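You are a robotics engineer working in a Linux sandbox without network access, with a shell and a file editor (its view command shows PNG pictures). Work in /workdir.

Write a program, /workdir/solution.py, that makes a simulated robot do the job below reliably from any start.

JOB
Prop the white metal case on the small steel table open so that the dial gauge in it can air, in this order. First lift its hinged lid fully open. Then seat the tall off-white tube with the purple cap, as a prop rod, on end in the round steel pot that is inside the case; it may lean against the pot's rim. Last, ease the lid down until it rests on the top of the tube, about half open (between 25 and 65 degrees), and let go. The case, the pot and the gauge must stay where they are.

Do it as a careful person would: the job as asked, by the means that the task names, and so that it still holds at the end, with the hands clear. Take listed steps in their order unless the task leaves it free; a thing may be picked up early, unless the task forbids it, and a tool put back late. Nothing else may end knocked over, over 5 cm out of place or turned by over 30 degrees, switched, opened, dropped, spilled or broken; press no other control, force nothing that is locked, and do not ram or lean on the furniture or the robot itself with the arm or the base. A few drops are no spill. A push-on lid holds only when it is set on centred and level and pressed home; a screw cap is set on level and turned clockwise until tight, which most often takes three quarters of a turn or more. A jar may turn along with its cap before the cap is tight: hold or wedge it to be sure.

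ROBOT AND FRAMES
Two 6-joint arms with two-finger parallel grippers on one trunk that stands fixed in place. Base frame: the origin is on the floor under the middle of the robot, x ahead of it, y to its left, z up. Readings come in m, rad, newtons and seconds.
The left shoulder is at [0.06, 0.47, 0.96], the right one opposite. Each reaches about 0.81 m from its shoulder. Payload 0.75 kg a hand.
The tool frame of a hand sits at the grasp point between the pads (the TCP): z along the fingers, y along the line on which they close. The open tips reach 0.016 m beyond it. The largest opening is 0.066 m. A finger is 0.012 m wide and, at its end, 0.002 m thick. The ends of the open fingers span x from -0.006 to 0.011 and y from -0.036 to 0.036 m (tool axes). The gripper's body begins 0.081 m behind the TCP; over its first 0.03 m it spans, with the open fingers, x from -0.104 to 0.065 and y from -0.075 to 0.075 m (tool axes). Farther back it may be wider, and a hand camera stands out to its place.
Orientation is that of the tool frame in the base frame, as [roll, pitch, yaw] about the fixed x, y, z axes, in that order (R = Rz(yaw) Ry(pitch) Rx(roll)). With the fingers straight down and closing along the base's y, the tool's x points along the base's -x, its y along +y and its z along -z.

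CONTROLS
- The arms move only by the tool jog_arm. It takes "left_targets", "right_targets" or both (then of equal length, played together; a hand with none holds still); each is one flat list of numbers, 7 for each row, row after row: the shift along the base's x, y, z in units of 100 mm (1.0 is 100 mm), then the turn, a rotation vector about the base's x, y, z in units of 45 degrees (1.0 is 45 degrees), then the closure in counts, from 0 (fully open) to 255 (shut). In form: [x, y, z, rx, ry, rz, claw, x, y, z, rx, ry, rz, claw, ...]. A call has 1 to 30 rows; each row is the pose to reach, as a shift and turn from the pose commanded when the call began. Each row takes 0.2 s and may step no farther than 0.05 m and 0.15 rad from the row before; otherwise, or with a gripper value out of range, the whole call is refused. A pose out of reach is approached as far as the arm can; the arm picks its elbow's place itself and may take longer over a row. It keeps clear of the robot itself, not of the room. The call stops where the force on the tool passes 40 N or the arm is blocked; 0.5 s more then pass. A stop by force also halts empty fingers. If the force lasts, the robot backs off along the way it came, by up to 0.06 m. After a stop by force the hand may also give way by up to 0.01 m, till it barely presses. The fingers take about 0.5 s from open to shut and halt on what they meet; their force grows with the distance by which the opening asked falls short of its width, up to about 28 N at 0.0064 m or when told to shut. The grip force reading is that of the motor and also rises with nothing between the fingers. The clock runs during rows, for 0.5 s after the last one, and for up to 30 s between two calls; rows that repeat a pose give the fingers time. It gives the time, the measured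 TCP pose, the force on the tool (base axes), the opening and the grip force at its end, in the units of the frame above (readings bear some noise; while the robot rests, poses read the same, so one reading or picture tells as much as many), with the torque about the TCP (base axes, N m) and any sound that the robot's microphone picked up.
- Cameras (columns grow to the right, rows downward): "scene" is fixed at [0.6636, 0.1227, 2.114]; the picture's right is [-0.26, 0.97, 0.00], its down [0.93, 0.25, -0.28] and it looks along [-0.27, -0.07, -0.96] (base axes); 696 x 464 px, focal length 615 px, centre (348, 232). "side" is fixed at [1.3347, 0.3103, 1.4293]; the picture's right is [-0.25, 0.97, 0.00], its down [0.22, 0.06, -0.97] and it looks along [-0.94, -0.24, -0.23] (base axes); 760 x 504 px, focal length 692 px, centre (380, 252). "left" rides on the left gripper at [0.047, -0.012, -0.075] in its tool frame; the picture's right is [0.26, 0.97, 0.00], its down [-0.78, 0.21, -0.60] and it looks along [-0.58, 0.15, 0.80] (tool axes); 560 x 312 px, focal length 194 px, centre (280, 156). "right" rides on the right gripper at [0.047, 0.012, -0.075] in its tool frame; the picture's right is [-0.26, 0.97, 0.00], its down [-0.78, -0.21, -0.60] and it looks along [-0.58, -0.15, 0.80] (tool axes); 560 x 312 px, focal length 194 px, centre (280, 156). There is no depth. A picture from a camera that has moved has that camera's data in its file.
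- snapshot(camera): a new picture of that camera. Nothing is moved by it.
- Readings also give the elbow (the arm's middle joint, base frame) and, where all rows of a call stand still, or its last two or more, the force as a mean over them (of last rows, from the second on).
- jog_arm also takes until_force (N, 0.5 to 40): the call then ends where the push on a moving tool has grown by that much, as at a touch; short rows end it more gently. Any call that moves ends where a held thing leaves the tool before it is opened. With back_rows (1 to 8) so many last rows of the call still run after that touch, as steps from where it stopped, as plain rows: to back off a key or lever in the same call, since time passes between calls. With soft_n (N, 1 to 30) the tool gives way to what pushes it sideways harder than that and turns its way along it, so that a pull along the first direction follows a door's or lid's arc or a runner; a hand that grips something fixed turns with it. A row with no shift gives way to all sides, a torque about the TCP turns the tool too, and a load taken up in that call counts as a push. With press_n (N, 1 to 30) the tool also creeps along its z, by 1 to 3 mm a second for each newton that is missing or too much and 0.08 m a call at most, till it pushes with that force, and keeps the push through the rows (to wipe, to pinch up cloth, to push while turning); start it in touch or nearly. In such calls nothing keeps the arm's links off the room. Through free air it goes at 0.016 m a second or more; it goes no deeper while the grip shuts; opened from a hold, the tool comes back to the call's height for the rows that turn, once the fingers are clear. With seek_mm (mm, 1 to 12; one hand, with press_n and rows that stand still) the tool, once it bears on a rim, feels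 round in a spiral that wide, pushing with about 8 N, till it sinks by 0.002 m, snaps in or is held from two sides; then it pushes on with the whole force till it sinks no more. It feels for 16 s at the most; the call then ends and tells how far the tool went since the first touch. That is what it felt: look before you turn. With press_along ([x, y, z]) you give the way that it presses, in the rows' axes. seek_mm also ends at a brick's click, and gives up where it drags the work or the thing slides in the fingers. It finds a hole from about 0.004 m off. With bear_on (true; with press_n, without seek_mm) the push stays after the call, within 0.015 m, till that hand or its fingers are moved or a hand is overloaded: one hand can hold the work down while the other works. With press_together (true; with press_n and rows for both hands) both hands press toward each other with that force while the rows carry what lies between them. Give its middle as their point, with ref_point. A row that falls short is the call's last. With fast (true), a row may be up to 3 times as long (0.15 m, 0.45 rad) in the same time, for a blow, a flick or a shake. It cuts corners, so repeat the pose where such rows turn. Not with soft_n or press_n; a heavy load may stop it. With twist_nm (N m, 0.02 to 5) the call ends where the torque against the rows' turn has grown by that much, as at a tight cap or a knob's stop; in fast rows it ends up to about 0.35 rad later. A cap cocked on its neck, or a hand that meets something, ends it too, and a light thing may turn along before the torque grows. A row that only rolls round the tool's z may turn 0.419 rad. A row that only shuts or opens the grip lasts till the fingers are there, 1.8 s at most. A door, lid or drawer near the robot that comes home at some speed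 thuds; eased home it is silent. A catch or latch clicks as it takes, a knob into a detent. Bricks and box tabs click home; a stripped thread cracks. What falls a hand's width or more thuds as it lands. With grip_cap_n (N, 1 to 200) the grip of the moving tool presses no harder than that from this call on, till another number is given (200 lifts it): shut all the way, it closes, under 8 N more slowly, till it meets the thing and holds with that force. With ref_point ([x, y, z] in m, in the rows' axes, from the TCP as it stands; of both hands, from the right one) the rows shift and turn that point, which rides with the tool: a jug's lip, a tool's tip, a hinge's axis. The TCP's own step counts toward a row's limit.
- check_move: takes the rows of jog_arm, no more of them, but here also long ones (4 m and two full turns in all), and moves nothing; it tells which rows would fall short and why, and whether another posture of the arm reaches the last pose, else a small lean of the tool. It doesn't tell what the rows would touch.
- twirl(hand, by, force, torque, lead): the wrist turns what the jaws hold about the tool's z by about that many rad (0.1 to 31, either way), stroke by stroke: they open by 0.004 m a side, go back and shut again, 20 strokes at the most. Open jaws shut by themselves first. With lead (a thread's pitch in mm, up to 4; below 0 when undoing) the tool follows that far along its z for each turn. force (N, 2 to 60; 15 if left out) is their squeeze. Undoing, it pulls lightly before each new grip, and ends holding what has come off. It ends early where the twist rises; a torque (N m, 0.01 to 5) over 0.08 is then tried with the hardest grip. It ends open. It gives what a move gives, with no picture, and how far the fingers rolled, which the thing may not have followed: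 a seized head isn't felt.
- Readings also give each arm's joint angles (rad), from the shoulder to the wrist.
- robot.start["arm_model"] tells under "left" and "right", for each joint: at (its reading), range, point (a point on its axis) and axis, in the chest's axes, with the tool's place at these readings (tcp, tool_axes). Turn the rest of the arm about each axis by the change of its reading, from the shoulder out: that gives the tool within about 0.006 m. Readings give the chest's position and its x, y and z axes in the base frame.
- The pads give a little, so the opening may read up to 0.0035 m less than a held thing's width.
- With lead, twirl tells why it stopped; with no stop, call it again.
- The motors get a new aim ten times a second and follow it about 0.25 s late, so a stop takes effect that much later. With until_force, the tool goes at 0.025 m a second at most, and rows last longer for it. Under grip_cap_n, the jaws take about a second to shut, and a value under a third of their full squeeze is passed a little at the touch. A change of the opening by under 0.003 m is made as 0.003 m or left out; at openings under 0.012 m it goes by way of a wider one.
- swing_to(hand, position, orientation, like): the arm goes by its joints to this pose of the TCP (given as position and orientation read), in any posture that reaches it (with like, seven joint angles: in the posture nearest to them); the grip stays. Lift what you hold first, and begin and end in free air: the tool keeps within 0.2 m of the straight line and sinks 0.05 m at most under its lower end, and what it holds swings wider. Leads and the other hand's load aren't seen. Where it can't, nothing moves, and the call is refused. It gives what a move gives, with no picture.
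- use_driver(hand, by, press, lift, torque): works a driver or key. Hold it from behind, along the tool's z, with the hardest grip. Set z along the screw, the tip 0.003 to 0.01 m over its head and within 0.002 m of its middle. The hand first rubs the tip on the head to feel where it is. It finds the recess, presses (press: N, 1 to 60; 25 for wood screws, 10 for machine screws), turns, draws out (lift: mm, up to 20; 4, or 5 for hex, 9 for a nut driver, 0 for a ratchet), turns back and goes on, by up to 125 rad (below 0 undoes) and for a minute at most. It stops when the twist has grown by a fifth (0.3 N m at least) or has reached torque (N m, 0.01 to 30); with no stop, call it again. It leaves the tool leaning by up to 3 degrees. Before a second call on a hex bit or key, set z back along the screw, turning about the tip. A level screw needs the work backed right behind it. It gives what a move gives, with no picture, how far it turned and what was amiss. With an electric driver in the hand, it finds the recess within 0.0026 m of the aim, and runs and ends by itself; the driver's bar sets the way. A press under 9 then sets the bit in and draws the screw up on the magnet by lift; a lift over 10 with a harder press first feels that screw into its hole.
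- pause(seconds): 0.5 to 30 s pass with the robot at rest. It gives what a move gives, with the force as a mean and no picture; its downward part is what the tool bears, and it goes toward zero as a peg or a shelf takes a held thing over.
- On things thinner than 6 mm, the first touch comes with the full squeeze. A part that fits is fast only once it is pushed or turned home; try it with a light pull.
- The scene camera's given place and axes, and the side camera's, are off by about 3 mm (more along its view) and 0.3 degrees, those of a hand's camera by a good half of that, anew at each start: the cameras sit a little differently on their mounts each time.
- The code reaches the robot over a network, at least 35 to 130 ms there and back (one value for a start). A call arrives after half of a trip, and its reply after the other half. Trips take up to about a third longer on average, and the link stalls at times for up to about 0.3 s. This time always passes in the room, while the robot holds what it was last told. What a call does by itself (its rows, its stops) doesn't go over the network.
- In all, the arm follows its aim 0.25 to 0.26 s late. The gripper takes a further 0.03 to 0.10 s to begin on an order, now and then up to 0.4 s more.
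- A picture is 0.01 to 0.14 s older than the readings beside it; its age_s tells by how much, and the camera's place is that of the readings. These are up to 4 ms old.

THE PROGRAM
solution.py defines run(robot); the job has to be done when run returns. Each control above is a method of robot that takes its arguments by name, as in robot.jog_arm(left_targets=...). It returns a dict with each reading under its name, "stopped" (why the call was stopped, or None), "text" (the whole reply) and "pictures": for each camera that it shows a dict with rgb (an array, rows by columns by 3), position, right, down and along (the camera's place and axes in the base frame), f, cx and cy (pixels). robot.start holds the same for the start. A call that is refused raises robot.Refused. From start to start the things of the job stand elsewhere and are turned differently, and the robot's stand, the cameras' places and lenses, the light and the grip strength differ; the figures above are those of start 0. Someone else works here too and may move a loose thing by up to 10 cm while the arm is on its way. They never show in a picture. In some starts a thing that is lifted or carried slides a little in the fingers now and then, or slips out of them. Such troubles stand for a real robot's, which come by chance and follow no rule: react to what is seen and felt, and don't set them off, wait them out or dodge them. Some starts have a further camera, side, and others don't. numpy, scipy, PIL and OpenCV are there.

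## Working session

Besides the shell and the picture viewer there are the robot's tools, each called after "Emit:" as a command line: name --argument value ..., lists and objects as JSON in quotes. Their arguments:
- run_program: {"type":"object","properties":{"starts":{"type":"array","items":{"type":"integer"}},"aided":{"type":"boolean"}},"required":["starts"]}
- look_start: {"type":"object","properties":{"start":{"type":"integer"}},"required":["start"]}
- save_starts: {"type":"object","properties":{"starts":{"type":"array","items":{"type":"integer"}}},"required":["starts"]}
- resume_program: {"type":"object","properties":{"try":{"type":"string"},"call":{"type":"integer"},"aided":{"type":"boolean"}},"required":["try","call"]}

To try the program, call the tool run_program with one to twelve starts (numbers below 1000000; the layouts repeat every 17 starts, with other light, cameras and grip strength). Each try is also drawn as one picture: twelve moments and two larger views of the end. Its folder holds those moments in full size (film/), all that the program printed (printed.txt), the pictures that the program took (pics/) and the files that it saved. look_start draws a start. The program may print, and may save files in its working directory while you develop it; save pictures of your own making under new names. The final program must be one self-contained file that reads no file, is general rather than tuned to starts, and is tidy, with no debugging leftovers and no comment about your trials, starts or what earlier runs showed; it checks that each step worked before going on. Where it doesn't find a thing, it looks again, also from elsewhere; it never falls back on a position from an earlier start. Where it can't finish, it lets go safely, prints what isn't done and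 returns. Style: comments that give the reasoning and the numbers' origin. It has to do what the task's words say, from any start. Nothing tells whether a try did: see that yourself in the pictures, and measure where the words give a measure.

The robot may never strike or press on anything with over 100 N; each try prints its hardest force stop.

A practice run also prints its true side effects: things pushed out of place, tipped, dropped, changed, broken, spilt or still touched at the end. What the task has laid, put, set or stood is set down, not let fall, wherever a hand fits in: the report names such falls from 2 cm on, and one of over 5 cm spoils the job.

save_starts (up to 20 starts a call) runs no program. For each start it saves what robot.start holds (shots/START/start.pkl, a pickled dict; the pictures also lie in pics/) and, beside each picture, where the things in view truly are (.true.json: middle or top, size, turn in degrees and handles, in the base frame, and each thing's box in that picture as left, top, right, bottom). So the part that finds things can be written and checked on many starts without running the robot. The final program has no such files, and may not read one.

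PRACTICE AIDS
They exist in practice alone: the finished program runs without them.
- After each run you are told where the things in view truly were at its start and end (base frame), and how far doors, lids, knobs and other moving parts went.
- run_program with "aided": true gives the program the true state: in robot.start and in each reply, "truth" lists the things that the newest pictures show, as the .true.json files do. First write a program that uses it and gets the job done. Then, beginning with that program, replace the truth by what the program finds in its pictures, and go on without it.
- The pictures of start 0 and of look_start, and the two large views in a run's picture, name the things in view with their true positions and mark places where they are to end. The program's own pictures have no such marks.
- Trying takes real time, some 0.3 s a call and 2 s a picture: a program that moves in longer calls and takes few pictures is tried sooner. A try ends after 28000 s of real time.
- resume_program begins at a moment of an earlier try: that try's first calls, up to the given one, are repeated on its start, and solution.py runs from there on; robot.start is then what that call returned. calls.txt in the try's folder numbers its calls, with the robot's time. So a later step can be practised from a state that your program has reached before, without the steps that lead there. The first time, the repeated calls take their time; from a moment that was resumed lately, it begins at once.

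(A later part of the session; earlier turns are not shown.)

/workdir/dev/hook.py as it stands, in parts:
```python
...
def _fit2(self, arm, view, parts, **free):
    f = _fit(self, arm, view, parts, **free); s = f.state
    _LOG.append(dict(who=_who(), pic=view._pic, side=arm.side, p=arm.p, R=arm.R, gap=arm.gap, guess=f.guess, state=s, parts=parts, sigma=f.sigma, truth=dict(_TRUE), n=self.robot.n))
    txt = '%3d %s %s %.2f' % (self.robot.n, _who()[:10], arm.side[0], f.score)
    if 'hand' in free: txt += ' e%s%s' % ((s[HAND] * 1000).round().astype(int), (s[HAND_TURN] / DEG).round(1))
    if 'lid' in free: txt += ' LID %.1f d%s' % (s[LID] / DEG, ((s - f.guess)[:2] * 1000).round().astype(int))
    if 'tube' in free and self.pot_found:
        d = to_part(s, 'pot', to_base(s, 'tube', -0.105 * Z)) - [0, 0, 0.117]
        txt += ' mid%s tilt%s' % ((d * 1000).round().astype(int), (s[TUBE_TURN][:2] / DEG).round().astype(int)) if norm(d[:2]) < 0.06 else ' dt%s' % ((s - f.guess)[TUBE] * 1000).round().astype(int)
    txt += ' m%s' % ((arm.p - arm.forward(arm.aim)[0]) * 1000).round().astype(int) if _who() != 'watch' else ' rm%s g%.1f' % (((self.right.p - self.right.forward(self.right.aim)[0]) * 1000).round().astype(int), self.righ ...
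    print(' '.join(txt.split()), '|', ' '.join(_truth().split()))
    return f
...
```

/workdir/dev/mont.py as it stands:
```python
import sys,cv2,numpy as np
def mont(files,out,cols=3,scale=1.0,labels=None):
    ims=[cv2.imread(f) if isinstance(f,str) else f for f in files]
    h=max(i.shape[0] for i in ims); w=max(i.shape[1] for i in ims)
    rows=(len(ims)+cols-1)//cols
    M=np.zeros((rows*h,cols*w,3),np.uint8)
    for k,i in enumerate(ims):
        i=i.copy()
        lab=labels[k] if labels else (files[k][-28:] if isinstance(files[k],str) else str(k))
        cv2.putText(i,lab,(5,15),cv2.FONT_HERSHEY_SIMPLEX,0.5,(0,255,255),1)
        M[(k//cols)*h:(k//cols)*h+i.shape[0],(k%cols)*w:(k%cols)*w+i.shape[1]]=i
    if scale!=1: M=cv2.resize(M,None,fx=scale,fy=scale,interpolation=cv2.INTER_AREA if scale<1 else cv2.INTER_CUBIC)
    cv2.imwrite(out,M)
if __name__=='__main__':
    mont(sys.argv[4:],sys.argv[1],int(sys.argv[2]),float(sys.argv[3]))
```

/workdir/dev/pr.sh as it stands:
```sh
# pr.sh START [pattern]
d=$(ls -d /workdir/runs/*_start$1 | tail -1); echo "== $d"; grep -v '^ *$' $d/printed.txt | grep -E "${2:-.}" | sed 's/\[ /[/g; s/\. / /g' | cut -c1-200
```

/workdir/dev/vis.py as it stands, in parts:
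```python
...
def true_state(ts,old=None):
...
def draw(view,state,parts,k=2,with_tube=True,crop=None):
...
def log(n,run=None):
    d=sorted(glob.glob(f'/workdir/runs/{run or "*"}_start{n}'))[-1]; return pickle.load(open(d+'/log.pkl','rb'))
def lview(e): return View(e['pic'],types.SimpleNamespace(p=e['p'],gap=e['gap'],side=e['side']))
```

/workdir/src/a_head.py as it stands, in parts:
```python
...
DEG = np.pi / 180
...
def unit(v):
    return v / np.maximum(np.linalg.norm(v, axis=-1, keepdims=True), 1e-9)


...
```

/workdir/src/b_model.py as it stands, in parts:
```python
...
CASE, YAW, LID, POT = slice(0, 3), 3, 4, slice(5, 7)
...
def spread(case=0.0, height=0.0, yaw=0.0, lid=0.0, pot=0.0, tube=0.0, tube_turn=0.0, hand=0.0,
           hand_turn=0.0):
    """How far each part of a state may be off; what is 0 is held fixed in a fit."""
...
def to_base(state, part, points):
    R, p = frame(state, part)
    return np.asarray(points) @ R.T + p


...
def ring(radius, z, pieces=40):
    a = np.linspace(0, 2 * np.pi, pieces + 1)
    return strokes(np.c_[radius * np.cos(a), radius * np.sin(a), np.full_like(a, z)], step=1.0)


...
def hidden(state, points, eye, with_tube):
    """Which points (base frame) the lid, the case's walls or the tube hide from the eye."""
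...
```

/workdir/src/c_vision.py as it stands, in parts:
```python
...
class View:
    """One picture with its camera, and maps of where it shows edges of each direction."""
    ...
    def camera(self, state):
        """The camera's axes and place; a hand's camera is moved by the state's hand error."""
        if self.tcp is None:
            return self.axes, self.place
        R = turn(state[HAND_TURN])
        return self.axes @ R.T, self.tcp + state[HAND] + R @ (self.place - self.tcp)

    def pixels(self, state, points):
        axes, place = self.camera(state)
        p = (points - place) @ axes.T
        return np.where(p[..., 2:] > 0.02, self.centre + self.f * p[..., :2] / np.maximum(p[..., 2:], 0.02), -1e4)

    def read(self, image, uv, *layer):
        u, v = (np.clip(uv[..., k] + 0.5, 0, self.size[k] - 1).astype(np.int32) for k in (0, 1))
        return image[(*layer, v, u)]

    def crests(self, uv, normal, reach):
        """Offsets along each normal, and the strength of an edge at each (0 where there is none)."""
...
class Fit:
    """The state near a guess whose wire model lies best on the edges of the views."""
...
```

Emit:
run_program --starts '[12,16,10,15,0,3]' --aided true

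```text
start 12: the program ran to its end; ended at 35 s after 11 calls; force stops 0; side effects: gauge case lid is still touched; picture: runs/011_start12/film.png
truly, at the start (base frame, m): gauge case lid middle [0.491, 0.101, 1.063], turned to -0.0 degrees (shut 0.0, open 100.0); grease cartridge middle [0.373, 0.346, 1.025], turned 101.0 degrees; bronze bush middle [0.631, 0.4, 0.94], turned 90.0 degrees
truly, at the end (base frame, m): gauge case lid middle [0.492, 0.095, 1.109], turned to 33.0 degrees (shut 0.0, open 100.0); grease cartridge middle [0.373, 0.346, 1.025], turned 101.0 degrees; gauge case middle [0.492, 0.112, 0.982], turned 180.0 degrees; oil pot middle [0.422, 0.12, 0.966], turned 90.0 degrees; bronze bush middle [0.631, 0.4, 0.94], turned 90.0 degrees
truly, parts that move: gauge case lid turns from 0 (shut) to 100 (open) degrees: -0 at the start, -0 to 33 on the way, 33 at the end

start 16: the program ran to its end; ended at 35 s after 11 calls; force stops 0; side effects: gauge case lid is still touched; picture: runs/011_start16/film.png
truly, at the start (base frame, m): gauge case lid middle [0.543, 0.051, 1.063], turned to -0.0 degrees (shut 0.0, open 100.0); grease cartridge middle [0.577, 0.273, 1.025], turned 116.0 degrees
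truly, at the end (base frame, m): gauge case lid middle [0.543, 0.045, 1.108], turned to 32.6 degrees (shut 0.0, open 100.0); grease cartridge middle [0.577, 0.273, 1.025], turned 116.0 degrees; gauge case middle [0.544, 0.062, 0.982], turned 180.0 degrees; oil pot middle [0.474, 0.07, 0.966], turned 90.0 degrees; bronze bush middle [0.683, 0.35, 0.94], turned 90.0 degrees
truly, parts that move: gauge case lid turns from 0 (shut) to 100 (open) degrees: -0 at the start, -0 to 32.6 on the way, 32.6 at the end

start 10: the program ran to its end; ended at 31 s after 10 calls; force stops 1, the hardest at 40 N; side effects: gauge case lid is still touched; picture: runs/011_start10/film.png
truly, at the start (base frame, m): gauge case lid middle [0.51, 0.045, 1.063], turned to -0.0 degrees (shut 0.0, open 100.0); grease cartridge middle [0.437, 0.287, 1.025], turned -120.0 degrees; bronze bush middle [0.65, 0.344, 0.94], turned 90.0 degrees
truly, at the end (base frame, m): gauge case lid middle [0.51, 0.046, 1.065], turned to 2.0 degrees (shut 0.0, open 100.0); grease cartridge middle [0.437, 0.287, 1.025], turned -120.0 degrees; gauge case middle [0.51, 0.057, 0.982], turned 180.0 degrees; bronze bush middle [0.65, 0.344, 0.94], turned 90.0 degrees
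truly, parts that move: gauge case lid turns from 0 (shut) to 100 (open) degrees: -0 at the start, -0 to 2 on the way, 2 at the end

start 15: the program ran to its end; ended at 73 s after 42 calls; force stops 0; side effects: gauge case lid is still touched; picture: runs/011_start15/film.png
truly, at the start (base frame, m): gauge case lid middle [0.51, -0.167, 1.063], turned to -0.0 degrees (shut 0.0, open 100.0); grease cartridge middle [0.535, -0.004, 1.025], turned -64.0 degrees; oil pot middle [0.44, -0.148, 0.966], turned 90.0 degrees; gauge case middle [0.51, -0.155, 0.982], turned -180.0 degrees
truly, at the end (base frame, m): gauge case lid middle [0.512, -0.251, 1.159], turned to 100.0 degrees (shut 0.0, open 100.0); grease cartridge middle [0.428, -0.155, 1.037], turned -78.0 degrees; gauge case middle [0.514, -0.158, 0.983], turned 179.0 degrees; oil pot middle [0.434, -0.153, 0.966], turned 75.0 degrees; dial indicator middle [0.596, -0.172, 0.936], turned 89.0 degrees; bronze bush middle [0.65, 0.132, 0.94], turned 90.0 degrees
truly, parts that move: gauge case lid turns from 0 (shut) to 100 (open) degrees: -0 at the start, -0 to 100 on the way, 100 at the end

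start 0: the program ran to its end; ended at 101 s after 65 calls; force stops 0; side effects: none; picture: runs/011_start0/film.png
truly, at the start (base frame, m): gauge case lid middle [0.542, 0.001, 1.063], turned to -0.0 degrees (shut 0.0, open 100.0); grease cartridge middle [0.61, 0.185, 1.025], turned 156.0 degrees
truly, at the end (base frame, m): gauge case lid middle [0.545, -0.01, 1.121], turned to 42.7 degrees (shut 0.0, open 100.0); grease cartridge middle [0.472, 0.045, 1.04], turned 126.0 degrees; gauge case middle [0.545, 0.013, 0.982], turned -179.0 degrees; oil pot middle [0.475, 0.021, 0.967], turned 90.0 degrees; dial indicator middle [0.628, 0.002, 0.936], turned 91.0 degrees; bronze bush middle [0.682, 0.3, 0.94], turned 90.0 degrees
truly, parts that move: gauge case lid turns from 0 (shut) to 100 (open) degrees: -0 at the start, -0 to 100 on the way, 42.7 at the end

start 3: the program ran to its end; ended at 101 s after 63 calls; force stops 0; side effects: none; picture: runs/011_start3/film.png
truly, at the start (base frame, m): gauge case lid middle [0.405, 0.001, 1.063], turned to -0.0 degrees (shut 0.0, open 100.0); grease cartridge middle [0.436, 0.303, 1.025], turned -171.0 degrees; bronze bush middle [0.545, 0.3, 0.94], turned 90.0 degrees
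truly, at the end (base frame, m): gauge case lid middle [0.407, -0.011, 1.123], turned to 44.3 degrees (shut 0.0, open 100.0); grease cartridge middle [0.334, 0.045, 1.04], turned -172.0 degrees; gauge case middle [0.407, 0.014, 0.982], turned -180.0 degrees; oil pot middle [0.336, 0.023, 0.967], turned 89.0 degrees; dial indicator middle [0.49, 0.002, 0.936], turned 90.0 degrees; bronze bush middle [0.545, 0.3, 0.94], turned 90.0 degrees
truly, parts that move: gauge case lid turns from 0 (shut) to 100 (open) degrees: -0 at the start, -0 to 100 on the way, 44.3 at the end
```

```bash
cd /workdir; for n in 12 16 10; do sh dev/pr.sh $n | grep -v '^ *File\|^  *[\^~]' | head -14; done; sh dev/pr.sh 15 | grep -v '^ *File\|^  *[\^~]'; sh dev/pr.sh 0 'watch|real|TEXT|bar'
```

```text
== /workdir/runs/011_start12
3 grasp_bar l 0.74 e[4 7 -6][2.8 1.6 -1.1] m[-1 2 5] | lid -0.0 piv [0 0 0]
5 grasp_bar l 0.70 e[2 4 -6][3.1 1.2 -1.3] m[0 0 -2] | lid -0.0 piv [0 0 0]
11 grasp_bar r 0.43 e[-1 17 -4][-8.2 -3.9 1 ] m[1 -2 0] | lid 33.0 piv [1 0 0]
Traceback (most recent call last):
<run_path>.Failed: the right hand doesn't see things where they were
real time 91
== /workdir/runs/011_start16
3 grasp_bar l 0.75 e[0 2 6][-1.6 0.9 0.5] m[0 1 0] | lid -0.0 piv [0 0 0]
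5 grasp_bar l 0.72 e[1 3 7][-2 1.6 0.2] m[1 2 1] | lid -0.0 piv [0 0 0]
11 grasp_bar r 0.41 e[7 -2 14][-1.9 3.3 0.3] m[0 1 1] | lid 32.6 piv [0 0 0]
Traceback (most recent call last):
<run_path>.Failed: the right hand doesn't see things where they were
real time 88
== /workdir/runs/011_start10
2 take_post l 0.79 e[-7 -9 -13][3.5 -0.7 0.9] LID 0.0 d[0 0] m[-1 1 2] | lid -0.0 piv [0 0 0]
5 grasp_bar r 0.66 e[-6 -10 2][5.4 2.1 -3.5] m[-2 0 -1] | lid -0.0 piv [0 0 0]
7 grasp_bar r 0.72 e[-4 -10 3][5.4 1.9 -3.4] m[0 1 -1] | lid -0.0 piv [0 0 0]
  TEXT 10 swing_lid stopped in row 4 (right hand): the force on the tool passed its limit at 40 N (the readings are from after the stop); the commanded pose is now the measured one ['stopped in row 4 
(_Spy(robot))
    job.open_lid()
    self.swing_lid(self.right, self.grip, angle)
    arm.through(poses, free=False)
    self.follow(path, free)
    self._send(poses)
    raise Failed(f"the {self.side} arm was stopped: {reply['stopped'] or 'out of reach'}")
<run_path>.Failed: the right arm was stopped: stopped in row 4 (right hand): the force on the tool passed its limit at 40 N (the readings are from after the stop); the commanded pose is now the measur
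real time 65
== /workdir/runs/011_start15
2 take_post l 0.76 e[2 0 -10][0.5 2 -0.6] LID 0.0 d[0 0] m[-2 1 3] | lid -0.0 piv [0 0 0]
5 grasp_bar r 0.60 e[2 2 3][4 2.3 -1.4] m[-4 -1 3] | lid -0.0 piv [0 0 0]
7 grasp_bar r 0.56 e[3 2 1][4.2 2.1 -1.9] m[2 -2 -2] | lid -0.0 piv [0 0 0]
11 watch l 0.72 LID 36.1 d[3 0] rm[-2 6 -4] g8.3 | lid 36.7 piv [2 1 0]
13 watch l 0.65 LID 66.5 d[-1 0] rm[-4 4 8] g8.3 | lid 67.7 piv [2 1 0]
15 watch l 0.72 LID 87.2 d[1 0] rm[-1 2 9] g8.3 | lid 89.1 piv [2 1 0]
17 watch l 0.73 LID 97.4 d[0 0] rm[0 0 8] g8.3 | lid 99.9 piv [2 1 0]
19 watch l 0.69 LID 101.4 d[1 -1] rm[0 1 9] g8.3 | lid 100.0 piv [2 -2 0]
23 grasp_tube l 0.70 e[5 -5 -1][-0.9 0.9 -1.7] dt[2 0 -1] m[2 3 2] | lid 100.0 piv [2 -3 0]
25 grasp_tube l 0.71 e[5 -3 -1][-1.4 1.1 -1.7] dt[0 1 0] m[0 4 -9] | lid 100.0 piv [2 -3 0]
29 look_holdi l 0.60 dt[-1 5 -2] m[-1 -5 -16] | lid 100.0 piv [2 -3 0]
29 look_holdi l 0.62 e[7 2 -6][-0.5 2 -1.4] m[-1 -5 -16] | lid 100.0 piv [2 -3 0]
31 look_holdi l 0.65 mid[-1 42 138] tilt[-22 -3] m[4 1 -2] | lid 100.0 piv [2 -3 0] mid [-6 46 139] tilt 22
31 look_holdi l 0.73 e[6 1 -3][-0.7 0.9 -2.8] m[4 1 -2] | lid 100.0 piv [2 -3 0] mid [-6 46 139] tilt 22
33 look_holdi l 0.63 mid[-6 30 85] tilt[-12 -2] m[-2 0 -1] | lid 100.0 piv [2 -3 0] mid [-11 37 83] tilt 11
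33 look_holdi l 0.60 e[6 1 -5][-0.1 1.8 -2.5] m[-2 0 -1] | lid 100.0 piv [2 -3 0] mid [-11 37 83] tilt 11
35 look_holdi l 0.62 mid[-7 27 73] tilt[-5 -1] m[-4 4 36] | lid 100.0 piv [2 -2 0] mid [-9 31 74] tilt 6
35 look_holdi l 0.55 e[3 -1 -3][0.5 1.7 -1.9] m[-4 4 36] | lid 100.0 piv [2 -2 0] mid [-9 31 74] tilt 6
37 look_holdi l 0.49 mid[-7 14 78] tilt[-10 -5] m[-11 9 81] | lid 100.0 piv [2 -2 0] mid [-5 30 70] tilt 4
37 look_holdi l 0.56 e[3 -1 2][0.4 0.7 -2 ] m[-11 9 81] | lid 100.0 piv [2 -2 0] mid [-5 30 70] tilt 4
41 take_post l 0.68 e[6 6 -14][-0.5 2.6 -1.1] LID 98.8 d[0 0] m[-4 -2 2] | lid 100.0 piv [2 -3 0] mid [-6 -2 0] tilt 0
42 seat_tube l 0.26 mid[-17 28 83] tilt[-14 -1] m[-4 -2 2] | lid 100.0 piv [2 -3 0] mid [-6 -2 0] tilt 0
Traceback (most recent call last):
<run_path>.Failed: the left hand doesn't see things where they were
real time 194
== /workdir/runs/011_start0
5 grasp_bar r 0.62 e[3 3 9][1.4 -2.9 -3.4] m[-1 -1 -1] | lid -0.0 piv [0 0 0]
7 grasp_bar r 0.69 e[5 1 9][2.7 -3.1 -2.8] m[-2 1 -1] | lid -0.0 piv [0 0 0]
11 watch l 0.73 LID 35.0 d[-1 -1] rm[-5 8 4] g9.0 | lid 35.3 piv [0 -1 0]
13 watch l 0.70 LID 65.5 d[-1 0] rm[1 -2 14] g9.0 | lid 66.6 piv [0 -1 0]
15 watch l 0.74 LID 86.2 d[0 1] rm[1 -1 8] g9.0 | lid 88.1 piv [0 -1 0]
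17 watch l 0.73 LID 95.7 d[0 -1] rm[1 -1 6] g8.7 | lid 100.0 piv [0 -1 0]
19 watch l 0.71 LID 102.9 d[1 -3] rm[0 -1 8] g8.7 | lid 100.0 piv [0 -6 0]
44 watch l 0.69 LID 81.5 d[0 6] rm[0 0 5] g9.0 | lid 84.4 piv [0 -2 0] mid [0 3 0] tilt 0
46 watch l 0.67 LID 63.7 d[0 0] rm[-1 0 7] g8.7 | lid 66.8 piv [0 -2 0] mid [0 3 0] tilt 0
48 watch l 0.66 LID 59.5 d[0 0] rm[-1 1 5] g8.7 | lid 62.7 piv [0 -2 0] mid [0 3 0] tilt 0
50 watch l 0.65 LID 56.1 d[1 0] rm[0 1 5] g8.7 | lid 59.3 piv [0 -2 0] mid [0 3 0] tilt 0
52 watch l 0.65 LID 52.6 d[0 0] rm[0 0 4] g8.7 | lid 55.8 piv [0 -2 0] mid [0 5 0] tilt 1
54 watch l 0.64 LID 48.7 d[-1 0] rm[0 1 3] g8.7 | lid 51.8 piv [0 -2 0] mid [-1 11 1] tilt 4
56 watch l 0.66 LID 44.7 d[0 0] rm[0 1 1] g8.7 | lid 47.6 piv [0 -2 0] mid [-2 17 2] tilt 7
58 watch l 0.65 LID 40.8 d[0 0] rm[0 1 0] g8.4 | lid 43.6 piv [0 -2 0] mid [-2 23 3] tilt 11
60 watch l 0.66 LID 39.9 d[3 2] rm[3 -2 3] g8.4 | lid 42.7 piv [3 0 0] mid [-3 25 2] tilt 12
65 watch l 0.70 LID 39.9 d[0 0] rm[1 2 6] g35.4 | lid 42.7 piv [4 1 0] mid [-3 24 2] tilt 12
real time 263
```

```bash
cd /workdir/dev; cat > v4.py <<'E'
from vis import *
ims=[]
for n in (15,0,3):
  L=log(n); seen=set()
  for e in L:
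    if 'pot' in e['parts'] and 'oil pot' in e['truth']:
        ts=true_state(list(v for k,v in e['truth'].items() if k!='p0'))
        print(n,e['n'],e['who'][:6],((e['state'][POT]-ts[POT])*1000).round(),end='; ')
  print()
for n,k in ((15,31),(15,33),(12,11)):
    e=[e for e in log(n) if e['n']==k][-1]; ims.append(draw(lview(e),e['state'],('body','lid','pot','tube') if n==15 else ('body','lid'),2)[:,160:960])
e=[e for e in log(16) if e['n']==11][-1]; ims.append(draw(lview(e),e['state'],('body','lid'),2)[:,160:960])
mont(ims,'m1.png',2,1)
E
python v4.py
```

```text
15 23 grasp_ [-2.  4.]; 15 25 grasp_ [-2.  4.]; 15 29 look_h [-1.  6.]; 15 31 look_h [-1.  8.]; 15 33 look_h [1. 8.]; 15 35 look_h [2. 6.]; 15 37 look_h [7. 7.]; 15 41 take_p [10. 12.]; 15 42 seat_t [10. 12.]; 
0 23 grasp_ [-1.  2.]; 0 25 grasp_ [-1.  2.]; 0 29 look_h [-1.  2.]; 0 31 look_h [-1.  1.]; 0 33 look_h [-1.  2.]; 0 35 look_h [0. 1.]; 0 37 look_h [0. 3.]; 0 41 take_p [0. 3.]; 0 42 seat_t [0. 3.]; 0 44 watch [1. 7.]; 0 46 watch [1. 7.]; 0 48 watch [1. 7.]; 0 50 watch [1. 7.]; 0 52 watch [1. 7.]; 0 54 watch [1. 7.]; 0 56 watch [1. 7.]; 0 58 watch [1. 6.]; 0 60 watch [1. 6.]; 0 65 watch [1. 6.]; 
3 23 grasp_ [-0. 15.]; 3 25 grasp_ [-0. 15.]; 3 29 look_h [-0. 15.]; 3 31 look_h [-1.  9.]; 3 33 look_h [1. 3.]; 3 35 look_h [2. 1.]; 3 37 look_h [3. 3.]; 3 41 take_p [3. 3.]; 3 42 seat_t [3. 3.]; 3 44 watch [3. 5.]; 3 46 watch [3. 5.]; 3 48 watch [3. 5.]; 3 50 watch [3. 5.]; 3 52 watch [3. 5.]; 3 54 watch [3. 6.]; 3 56 watch [4. 4.]; 3 58 watch [4. 6.]; 3 63 watch [4. 4.]; 
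```

View /workdir/dev/m1.png

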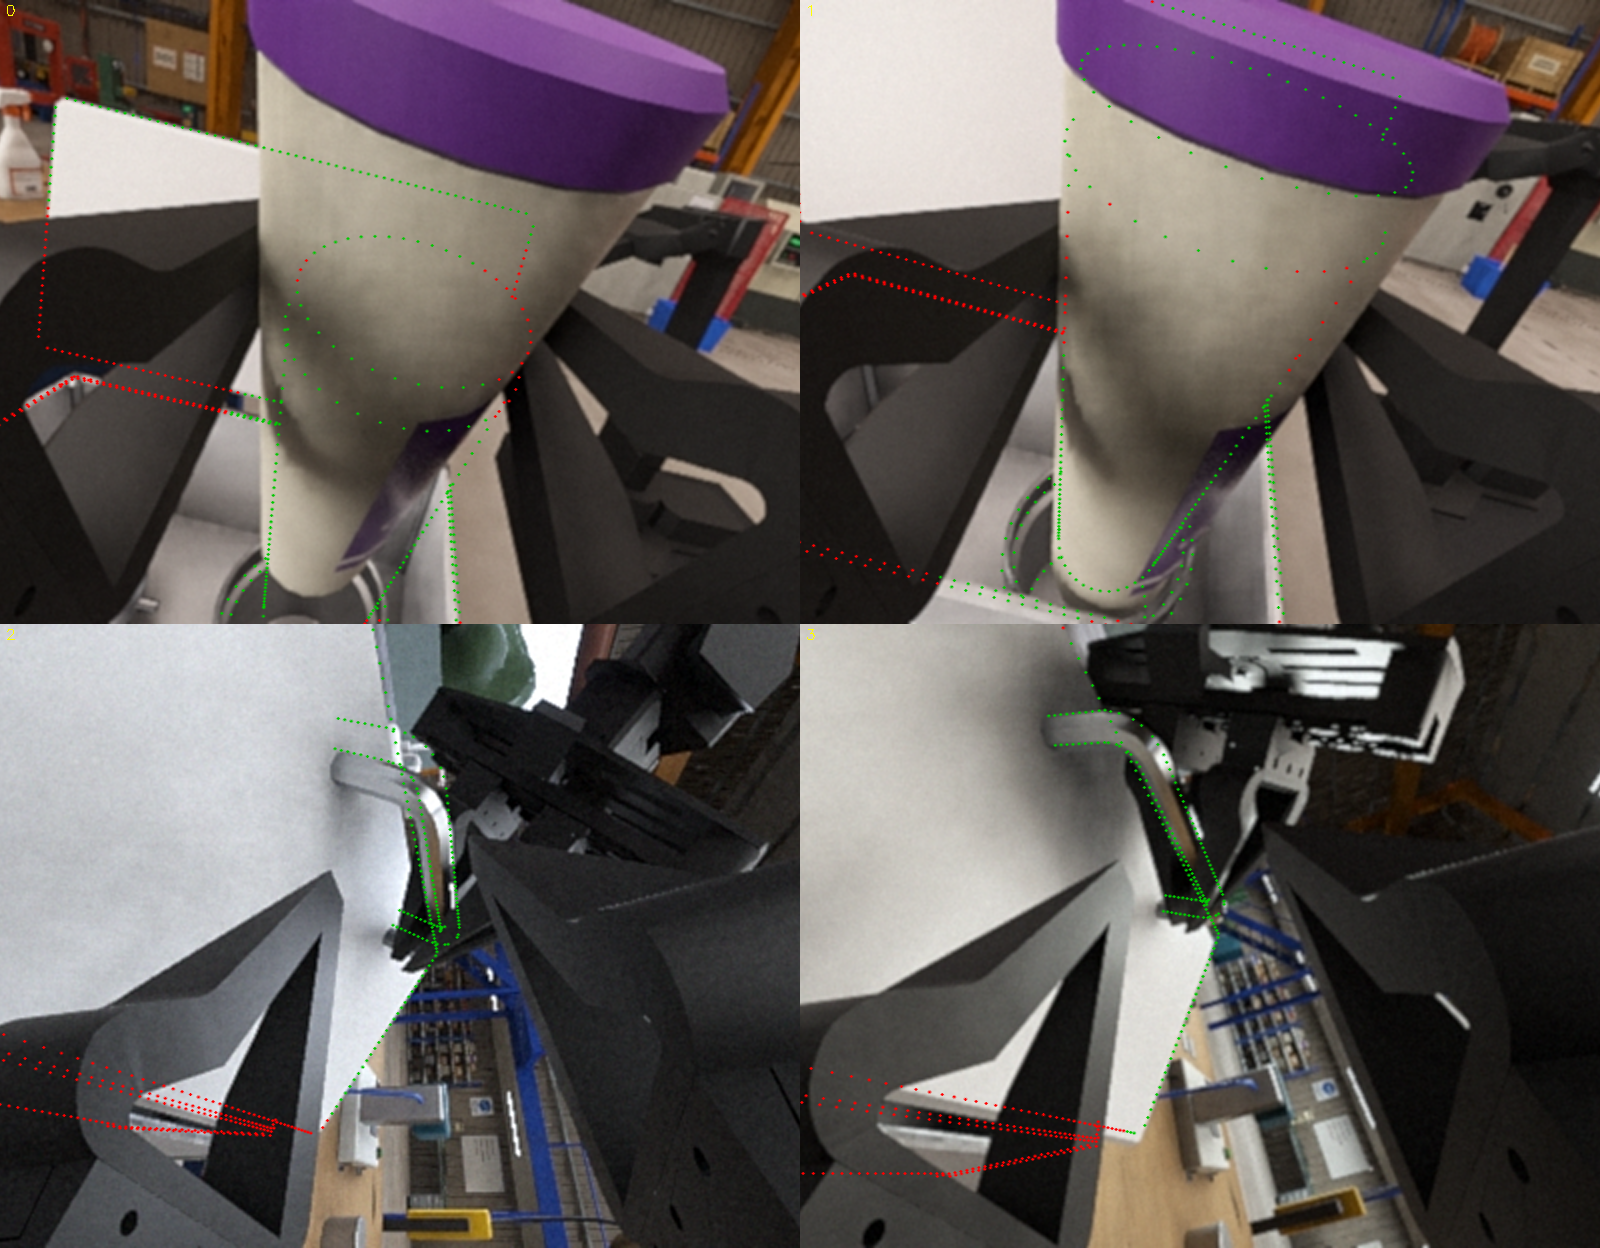

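```bash
cd /workdir/dev; sed -i 's/guess=f.guess, state=s, parts/guess=f.guess.copy(), state=s.copy(), parts/' hook.py; cat > v5.py <<'E'
import vis
from vis import *
G=vis.__dict__
items=[]
for n in (11,0,3,15):
  seen=set()
  for e in log(n):
    if e['side']=='left' and 'oil pot' in e['truth'] and e['n'] not in seen and e['state'][LID]>60*DEG and e['n']<(36 if n==15 else 43):
        seen.add(e['n']); v=lview(e); g=e['guess'].copy(); ts=true_state(list(v for k,v in e['truth'].items() if k!='p0'))
        g[POT]=ts[POT]; g[LID]=ts[LID]
        f=Fit([v],g,('body','lid'),spread(hand=0.004,hand_turn=1.5)); items.append((v,f.state))
for i,(cam,pic,arm,s) in enumerate(pickle.load(open('d007.pkl','rb'))):
    if i in (7,8,9,17):
        v=View(pic); items.append((v,Fit([v],s,('body','lid'),spread(case=0.005,height=0.002,lid=2)).state))
rs=np.arange(0.030,0.0521,0.001); zs=np.arange(0.092,0.003,-0.002); T=np.zeros((len(zs),len(rs))); N=T.copy()
G['POT_INNER']=0.045
for v,s in items:
    eye=v.camera(s)[1]
    for i,z in enumerate(zs):
        for j,r in enumerate(rs):
            w=ring(r,z,60); P=to_base(s,'pot',w[:,:3]); uv=v.pixels(s,P); t=v.pixels(s,to_base(s,'pot',w[:,:3]+w[:,3:]*0.1))-uv
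            k=~hidden(s,P,eye,True)&(v.read(v.free,uv)>0)
            if k.sum()<2: continue
            off,st=v.crests(uv[k],unit(t[k][:,::-1]*[-1,1]),2); T[i,j]+=np.max(st*np.exp(-0.5*(off/0.6)**2),axis=1).sum(); N[i,j]+=k.sum()
T/=N+30
print('   ',' '.join('%2d'%round(r*1000) for r in rs))
for z,row in zip(zs,T):
    if z>0.055 or z<0.02: print('%3d'%round(z*1000),' '.join('%2d'%(x*100) if x>0.3 else ' .' for x in row))
E
python v5.py
```

```text
    30 31 32 33 34 35 36 37 38 39 40 41 42 43 44 45 46 47 48 49 50 51 52
 92  .  .  .  .  .  .  .  .  .  .  .  .  .  .  . 32 35 36 31  .  .  .  .
 90  .  .  .  .  .  .  .  .  .  . 30 30 30  . 30 32 36 39 37 30  .  .  .
 88  .  .  .  .  .  .  .  .  .  .  .  . 31 33 34 36 38 39 38 33  .  .  .
 86  .  .  .  .  .  .  .  .  .  .  .  . 30 33 36 39 41 40 38 34 30  .  .
 84  .  .  .  .  .  .  .  .  .  .  .  .  .  . 33 43 46 46 40 31  .  .  .
 82  .  .  .  .  .  .  .  .  .  .  .  .  .  .  . 34 42 49 46 37  .  .  .
 80  .  .  .  .  .  .  .  .  . 30  .  .  .  .  .  . 33 44 49 42 33  .  .
 78  .  .  .  .  .  .  .  .  . 32 33 32 31 30  .  .  . 36 45 43 36  .  .
 76  .  .  .  .  .  .  .  .  .  . 32 35 37 36 31  .  .  . 37 38 35 31  .
 74  .  .  .  .  .  .  .  .  .  .  . 31 37 41 38 33  .  . 33 34 30  .  .
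 72  .  .  .  .  .  .  .  .  .  .  .  . 31 39 42 43 31  . 33 32  .  .  .
 70  .  .  .  .  .  .  .  .  . 31 31  .  . 30 37 46 38 35 36 33  .  .  .
 68  .  .  .  .  .  .  .  .  . 33 36 36 30  .  . 37 38 40 42 39 30  .  .
 66  .  .  .  .  .  .  .  .  .  . 37 42 39 31  .  .  . 36 43 45 38  .  .
 64  .  .  .  .  .  .  .  .  .  . 30 40 44 40 31  .  .  . 36 42 40 33  .
 62  .  .  .  .  .  .  .  .  .  .  . 32 41 43 39 35  .  . 31 35 36 33 30
 60  .  .  .  .  .  .  .  .  .  .  .  . 33 39 41 42 32 30 31 31 31  .  .
 58  .  .  .  .  .  .  .  .  .  .  .  .  . 31 35 40 35 34 35 33 30  .  .
 56  .  .  .  .  .  .  .  .  .  .  .  .  .  .  . 33 32 34 38 37 33  .  .
 20  .  .  .  .  .  .  .  .  .  .  .  .  .  .  .  .  .  .  .  .  .  .  .
 18  .  .  .  .  .  .  .  .  .  .  .  .  .  .  .  .  .  .  .  .  .  .  .
 16  .  .  .  .  .  .  .  .  .  .  .  .  .  .  .  .  .  .  .  .  .  .  .
 14  .  .  .  .  . 31  .  .  .  .  .  .  .  .  .  .  .  .  .  .  .  .  .
 12  .  .  .  .  . 33 34 32  .  .  .  .  .  .  .  .  .  .  .  .  .  .  .
 10  .  .  .  .  . 32 36 36  .  .  .  .  .  .  .  .  .  .  .  .  .  .  .
  8  .  .  .  .  .  . 35 36  .  .  .  .  .  .  .  .  .  .  .  .  .  .  .
  6  .  .  .  .  .  . 35 35  .  .  .  .  .  .  .  .  .  .  .  .  .  .  .
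  4  .  .  .  .  .  . 35 34  .  .  .  .  .  .  .  .  .  .  .  .  .  .  .
```

```bash
cd /workdir; ls; wc -l src/*.py dev/*.py; cat src/a_head.py src/b_model.py
```

```text
dev
pics
runs
shots
solution.py
src
start0
   30 src/a_head.py
  185 src/b_model.py
  192 src/c_vision.py
   77 src/d_find.py
  151 src/e_arm.py
  199 src/f_plan.py
  247 src/g_job.py
   34 dev/base.py
   44 dev/cal.py
   31 dev/e1.py
   29 dev/e2.py
   34 dev/e3.py
   10 dev/e4.py
   44 dev/e5.py
   12 dev/e6.py
   57 dev/hook.py
   19 dev/jt.py
   66 dev/lib.py
   26 dev/lib2.py
   15 dev/mont.py
   13 dev/p1.py
   20 dev/t1.py
   15 dev/t2.py
   11 dev/v1.py
   26 dev/v2.py
   16 dev/v3.py
   13 dev/v4.py
   28 dev/v5.py
   32 dev/vis.py
 1676 total
"""Props the case open: lid up by its bar, tube into the pot, lid down onto the tube.

The arms' readings are some millimetres and degrees off, so each grasp and the seating are steered
by the hand's own camera: a wire model of the case, lid, pot and tube is fitted to the picture's
edges, which tells where the hand truly is against the thing that it works on.
"""
import itertools

import cv2
import numpy as np
from scipy.spatial.transform import Rotation

DEG = np.pi / 180
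X, Y, Z = np.eye(3)


def turn(vector):
    return cv2.Rodrigues(np.asarray(vector, float).reshape(3, 1))[0]


def turn_vector(R):
    return Rotation.from_matrix(R).as_rotvec()


def unit(v):
    return v / np.maximum(np.linalg.norm(v, axis=-1, keepdims=True), 1e-9)


norm = np.linalg.norm

# ------------------------------------------------------------------------------------------------
# The things. Sizes in metres, measured in the cameras' pictures.
# The case's frame lies in the middle of its underside, x along the hinge, y to the opening side.
# ------------------------------------------------------------------------------------------------
TABLE_HEIGHT = 0.92
BODY = np.array([[-0.1483, -0.0783, 0.0], [0.1483, 0.0783, 0.125]])
WALL = 0.002
POST_PROUD, POST_WIDTH = 0.002, 0.011  # the grey posts on the case's corners
HINGE = np.array([0.0, -0.081, 0.157])
SLAB = np.array([[-0.150, 0.001, -0.031], [0.150, 0.161, 0.0]])  # the lid, from its hinge
CHAMFER = 0.004
LID_STOP = 100 * DEG
BAR = np.array([0.0, 0.1255, 0.038])  # middle of the lid's bar, from the hinge
BAR_HALF, BAR_RADIUS, BAR_BEND = 0.055, 0.0047, 0.012
CARRY = np.array([0.0, 0.0993, 0.0892])  # middle of the dark carrying handle
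CARRY_HALF, CARRY_RADIUS, CARRY_BEND = 0.050, 0.0047, 0.008
POT_FLOOR, POT_RIM = 0.012, 0.086  # heights over the table
POT_BASE, POT_INNER, POT_OUTER = 0.036, 0.042, 0.047  # radii of its floor and its rim
TUBE_LENGTH, TUBE_RADIUS = 0.210, 0.027  # its frame lies in the cap's top, z out of the cap
CAP_HEIGHT, CAP_TOP, CAP_RADIUS = 0.009, 0.026, 0.0278

# A state is one vector. HAND is how the true hand is shifted and turned from its reading.
CASE, YAW, LID, POT = slice(0, 3), 3, 4, slice(5, 7)
TUBE, TUBE_TURN, HAND, HAND_TURN = slice(7, 10), slice(10, 13), slice(13, 16), slice(16, 19)
STATE_SIZE = 19


def spread(case=0.0, height=0.0, yaw=0.0, lid=0.0, pot=0.0, tube=0.0, tube_turn=0.0, hand=0.0,
           hand_turn=0.0):
    """How far each part of a state may be off; what is 0 is held fixed in a fit."""
    s = np.zeros(STATE_SIZE)
    s[CASE], s[YAW], s[LID], s[POT] = (case, case, height), yaw * DEG, lid * DEG, pot
    s[TUBE], s[TUBE_TURN] = tube, np.multiply(tube_turn, DEG)
    s[HAND], s[HAND_TURN] = hand, hand_turn * DEG
    return s


def frame(state, part):
    """Axes and origin of a part in the base frame."""
    if part == "tube":
        return turn(state[TUBE_TURN]), state[TUBE]
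    R, p = turn(Z * state[YAW]), state[CASE]
    if part == "lid":
        return R @ turn(X * state[LID]), p + R @ HINGE
    if part == "pot":
        return R, p + R @ np.append(state[POT], 0.0)
    return R, p


def to_base(state, part, points):
    R, p = frame(state, part)
    return np.asarray(points) @ R.T + p


def to_part(state, part, points):
    R, p = frame(state, part)
    return (np.asarray(points) - p) @ R


def with_lid(state, angle):
    state = state.copy()
    state[LID] = angle
    return state


def strokes(corners, step=0.005):
    """Short pieces of a line through these corners: rows of (middle, piece's vector)."""
    rows = []
    for a, b in zip(np.array(corners[:-1], float), np.array(corners[1:], float)):
        n = max(1, round(norm(b - a) / step))
        middles = a + np.outer(np.arange(0.5, n) / n, b - a)
        rows.append(np.hstack([middles, np.tile((b - a) / n, (n, 1))]))
    return np.vstack(rows)


def ring(radius, z, pieces=40):
    a = np.linspace(0, 2 * np.pi, pieces + 1)
    return strokes(np.c_[radius * np.cos(a), radius * np.sin(a), np.full_like(a, z)], step=1.0)


def oblong(low, high, z):
    (a, b), (c, d) = low[:2], high[:2]
    return strokes([(a, b, z), (c, b, z), (c, d, z), (a, d, z), (a, b, z)])


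def chamfered_edges(box, chamfer):
    """Strokes along both borders of each chamfer, with the normals of the two faces that meet there."""
    middle, half, rows = box.mean(axis=0), (box[1] - box[0]) / 2, []
    for along, face, other in itertools.permutations(np.eye(3)):
        for i, j in itertools.product((1, -1), repeat=2):
            centre = middle + half * i * face + (half - chamfer) * j * other
            line = strokes([centre - (half - chamfer) * along, centre + (half - chamfer) * along])
            rows.append(np.hstack([line, np.tile([*(i * face), *(i * face + j * other)], (len(line), 1))]))
    return np.vstack(rows)


def bow(middle, half, out, height, bend):
    """The middle line of a U-shaped handle that stands `height` out from its face."""
    quarter = np.linspace(0, np.pi / 2, 4)
    side = [(half - bend + bend * np.sin(a), bend * np.cos(a) - bend) for a in quarter]
    side.append((half, -height))
    line = [(-u, v) for u, v in side[::-1]] + side
    return strokes([middle + u * X + v * out for u, v in line], step=0.003)


def flanks(line, radius, eye):
    """The two outlines that a round rod along this line shows to an eye."""
    along = unit(line[:, 3:])
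    to_eye = eye - line[:, :3]
    to_eye -= along * np.sum(to_eye * along, axis=1, keepdims=True)
    lean = np.minimum(radius / norm(to_eye, axis=1, keepdims=True), 0.99)
    sideways = np.cross(along, unit(to_eye)) * np.sqrt(1 - lean ** 2)
    return np.vstack([np.hstack([line[:, :3] + radius * (unit(to_eye) * lean + k * sideways), line[:, 3:]])
                      for k in (1, -1)])


def corner_posts():
    """Each grey post shows its outer edge and its two borders to the white walls."""
    x, y = BODY[1, :2] + POST_PROUD
    return np.vstack([strokes([(i * u, j * v, 0.0), (i * u, j * v, BODY[1, 2])]) for i in (1, -1) for j in (1, -1)
                      for u, v in ((x, y), (x - POST_WIDTH, y), (x, y - POST_WIDTH))])


LID_EDGES = chamfered_edges(SLAB, CHAMFER)
BODY_EDGES = np.vstack([oblong(*BODY, 0.0), oblong(*BODY, BODY[1, 2]), corner_posts(),
                        oblong(BODY[0] + WALL, BODY[1] - WALL, BODY[1, 2])])
BAR_LINE = bow(BAR, BAR_HALF, Z, BAR[2], BAR_BEND)
CARRY_LINE = bow(CARRY, CARRY_HALF, Y, CARRY[1] - BODY[1, 1], CARRY_BEND)
POT_EDGES = np.vstack([ring(POT_OUTER, POT_RIM), ring(POT_INNER, POT_RIM), ring(POT_BASE, POT_FLOOR - 0.003)])
TUBE_LINE = strokes([(0, 0, -TUBE_LENGTH), (0, 0, -CAP_HEIGHT)])
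TUBE_RINGS = np.vstack([ring(CAP_TOP, 0.001), ring(CAP_RADIUS, -CAP_HEIGHT), ring(TUBE_RADIUS, -TUBE_LENGTH)])


def wire(part, eye):
    """The edges of a part for an eye in the part's frame."""
    if part == "body":
        return np.vstack([BODY_EDGES, flanks(CARRY_LINE, CARRY_RADIUS, eye)])
    if part == "lid":
        # Only the outline: the creases inside it are white on white.
        facing = [np.sum((eye - LID_EDGES[:, :3]) * LID_EDGES[:, k:k + 3], axis=1) > 0 for k in (6, 9)]
        return np.vstack([LID_EDGES[facing[0] != facing[1], :6], flanks(BAR_LINE, BAR_RADIUS, eye)])
    if part == "pot":
        return POT_EDGES
    return np.vstack([TUBE_RINGS, flanks(TUBE_LINE, TUBE_RADIUS, eye)])


def meets_box(points, eye, box, inset):
    ray = eye - points
    ray = np.where(np.abs(ray) < 1e-9, 1e-9, ray)
    a, b = (box[0] + inset - points) / ray, (box[1] - inset - points) / ray
    near, far = np.minimum(a, b).max(axis=-1), np.maximum(a, b).min(axis=-1)
    return (near < far) & (far > 0) & (near < 1)


def meets_cylinder(points, eye, radius, low, high):
    ray = eye - points
    ray = np.where(np.abs(ray) < 1e-9, 1e-9, ray)
    a, b = np.sum(ray[:, :2] ** 2, axis=1), np.sum(ray[:, :2] * points[:, :2], axis=1)
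    root = b * b - a * (np.sum(points[:, :2] ** 2, axis=1) - radius ** 2)
    half = np.sqrt(np.maximum(root, 0))
    ends = (np.array([[low], [high]]) - points[:, 2]) / ray[:, 2]
    near, far = np.maximum((-b - half) / a, ends.min(axis=0)), np.minimum((-b + half) / a, ends.max(axis=0))
    return (near < far) & (far > 0) & (near < 1)


def hidden(state, points, eye, with_tube):
    """Which points (base frame) the lid, the case's walls or the tube hide from the eye."""
    def local(part):
        return to_part(state, part, points), to_part(state, part, eye)

    p, e = local("body")
    inside = np.all((p > BODY[0] + WALL) & (p < BODY[1] - [WALL, WALL, 0.0005]), axis=1)
    rise = np.maximum(e[2] - p[:, 2:], 1e-6)
    at_rim = p + (e - p) * (BODY[1, 2] - p[:, 2:]) / rise
    behind_wall = np.any(np.abs(at_rim[:, :2]) > BODY[1, :2] - WALL, axis=1)
    out = np.where(inside, behind_wall, meets_box(p, e, BODY, 0.0005))
    out |= meets_box(*local("lid"), SLAB, 0.6 * CHAMFER)
    p, e = local("pot")
    at_rim = p + (e - p) * (POT_RIM - p[:, 2:]) / rise
    out |= (norm(p[:, :2], axis=1) < POT_INNER) & (p[:, 2] < POT_RIM - 0.001) & (norm(at_rim[:, :2], axis=1) > POT_INNER)
    if with_tube:
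        out |= meets_cylinder(*local("tube"), TUBE_RADIUS - 0.0005, -TUBE_LENGTH + 0.0005, -0.0015)
    return out
```

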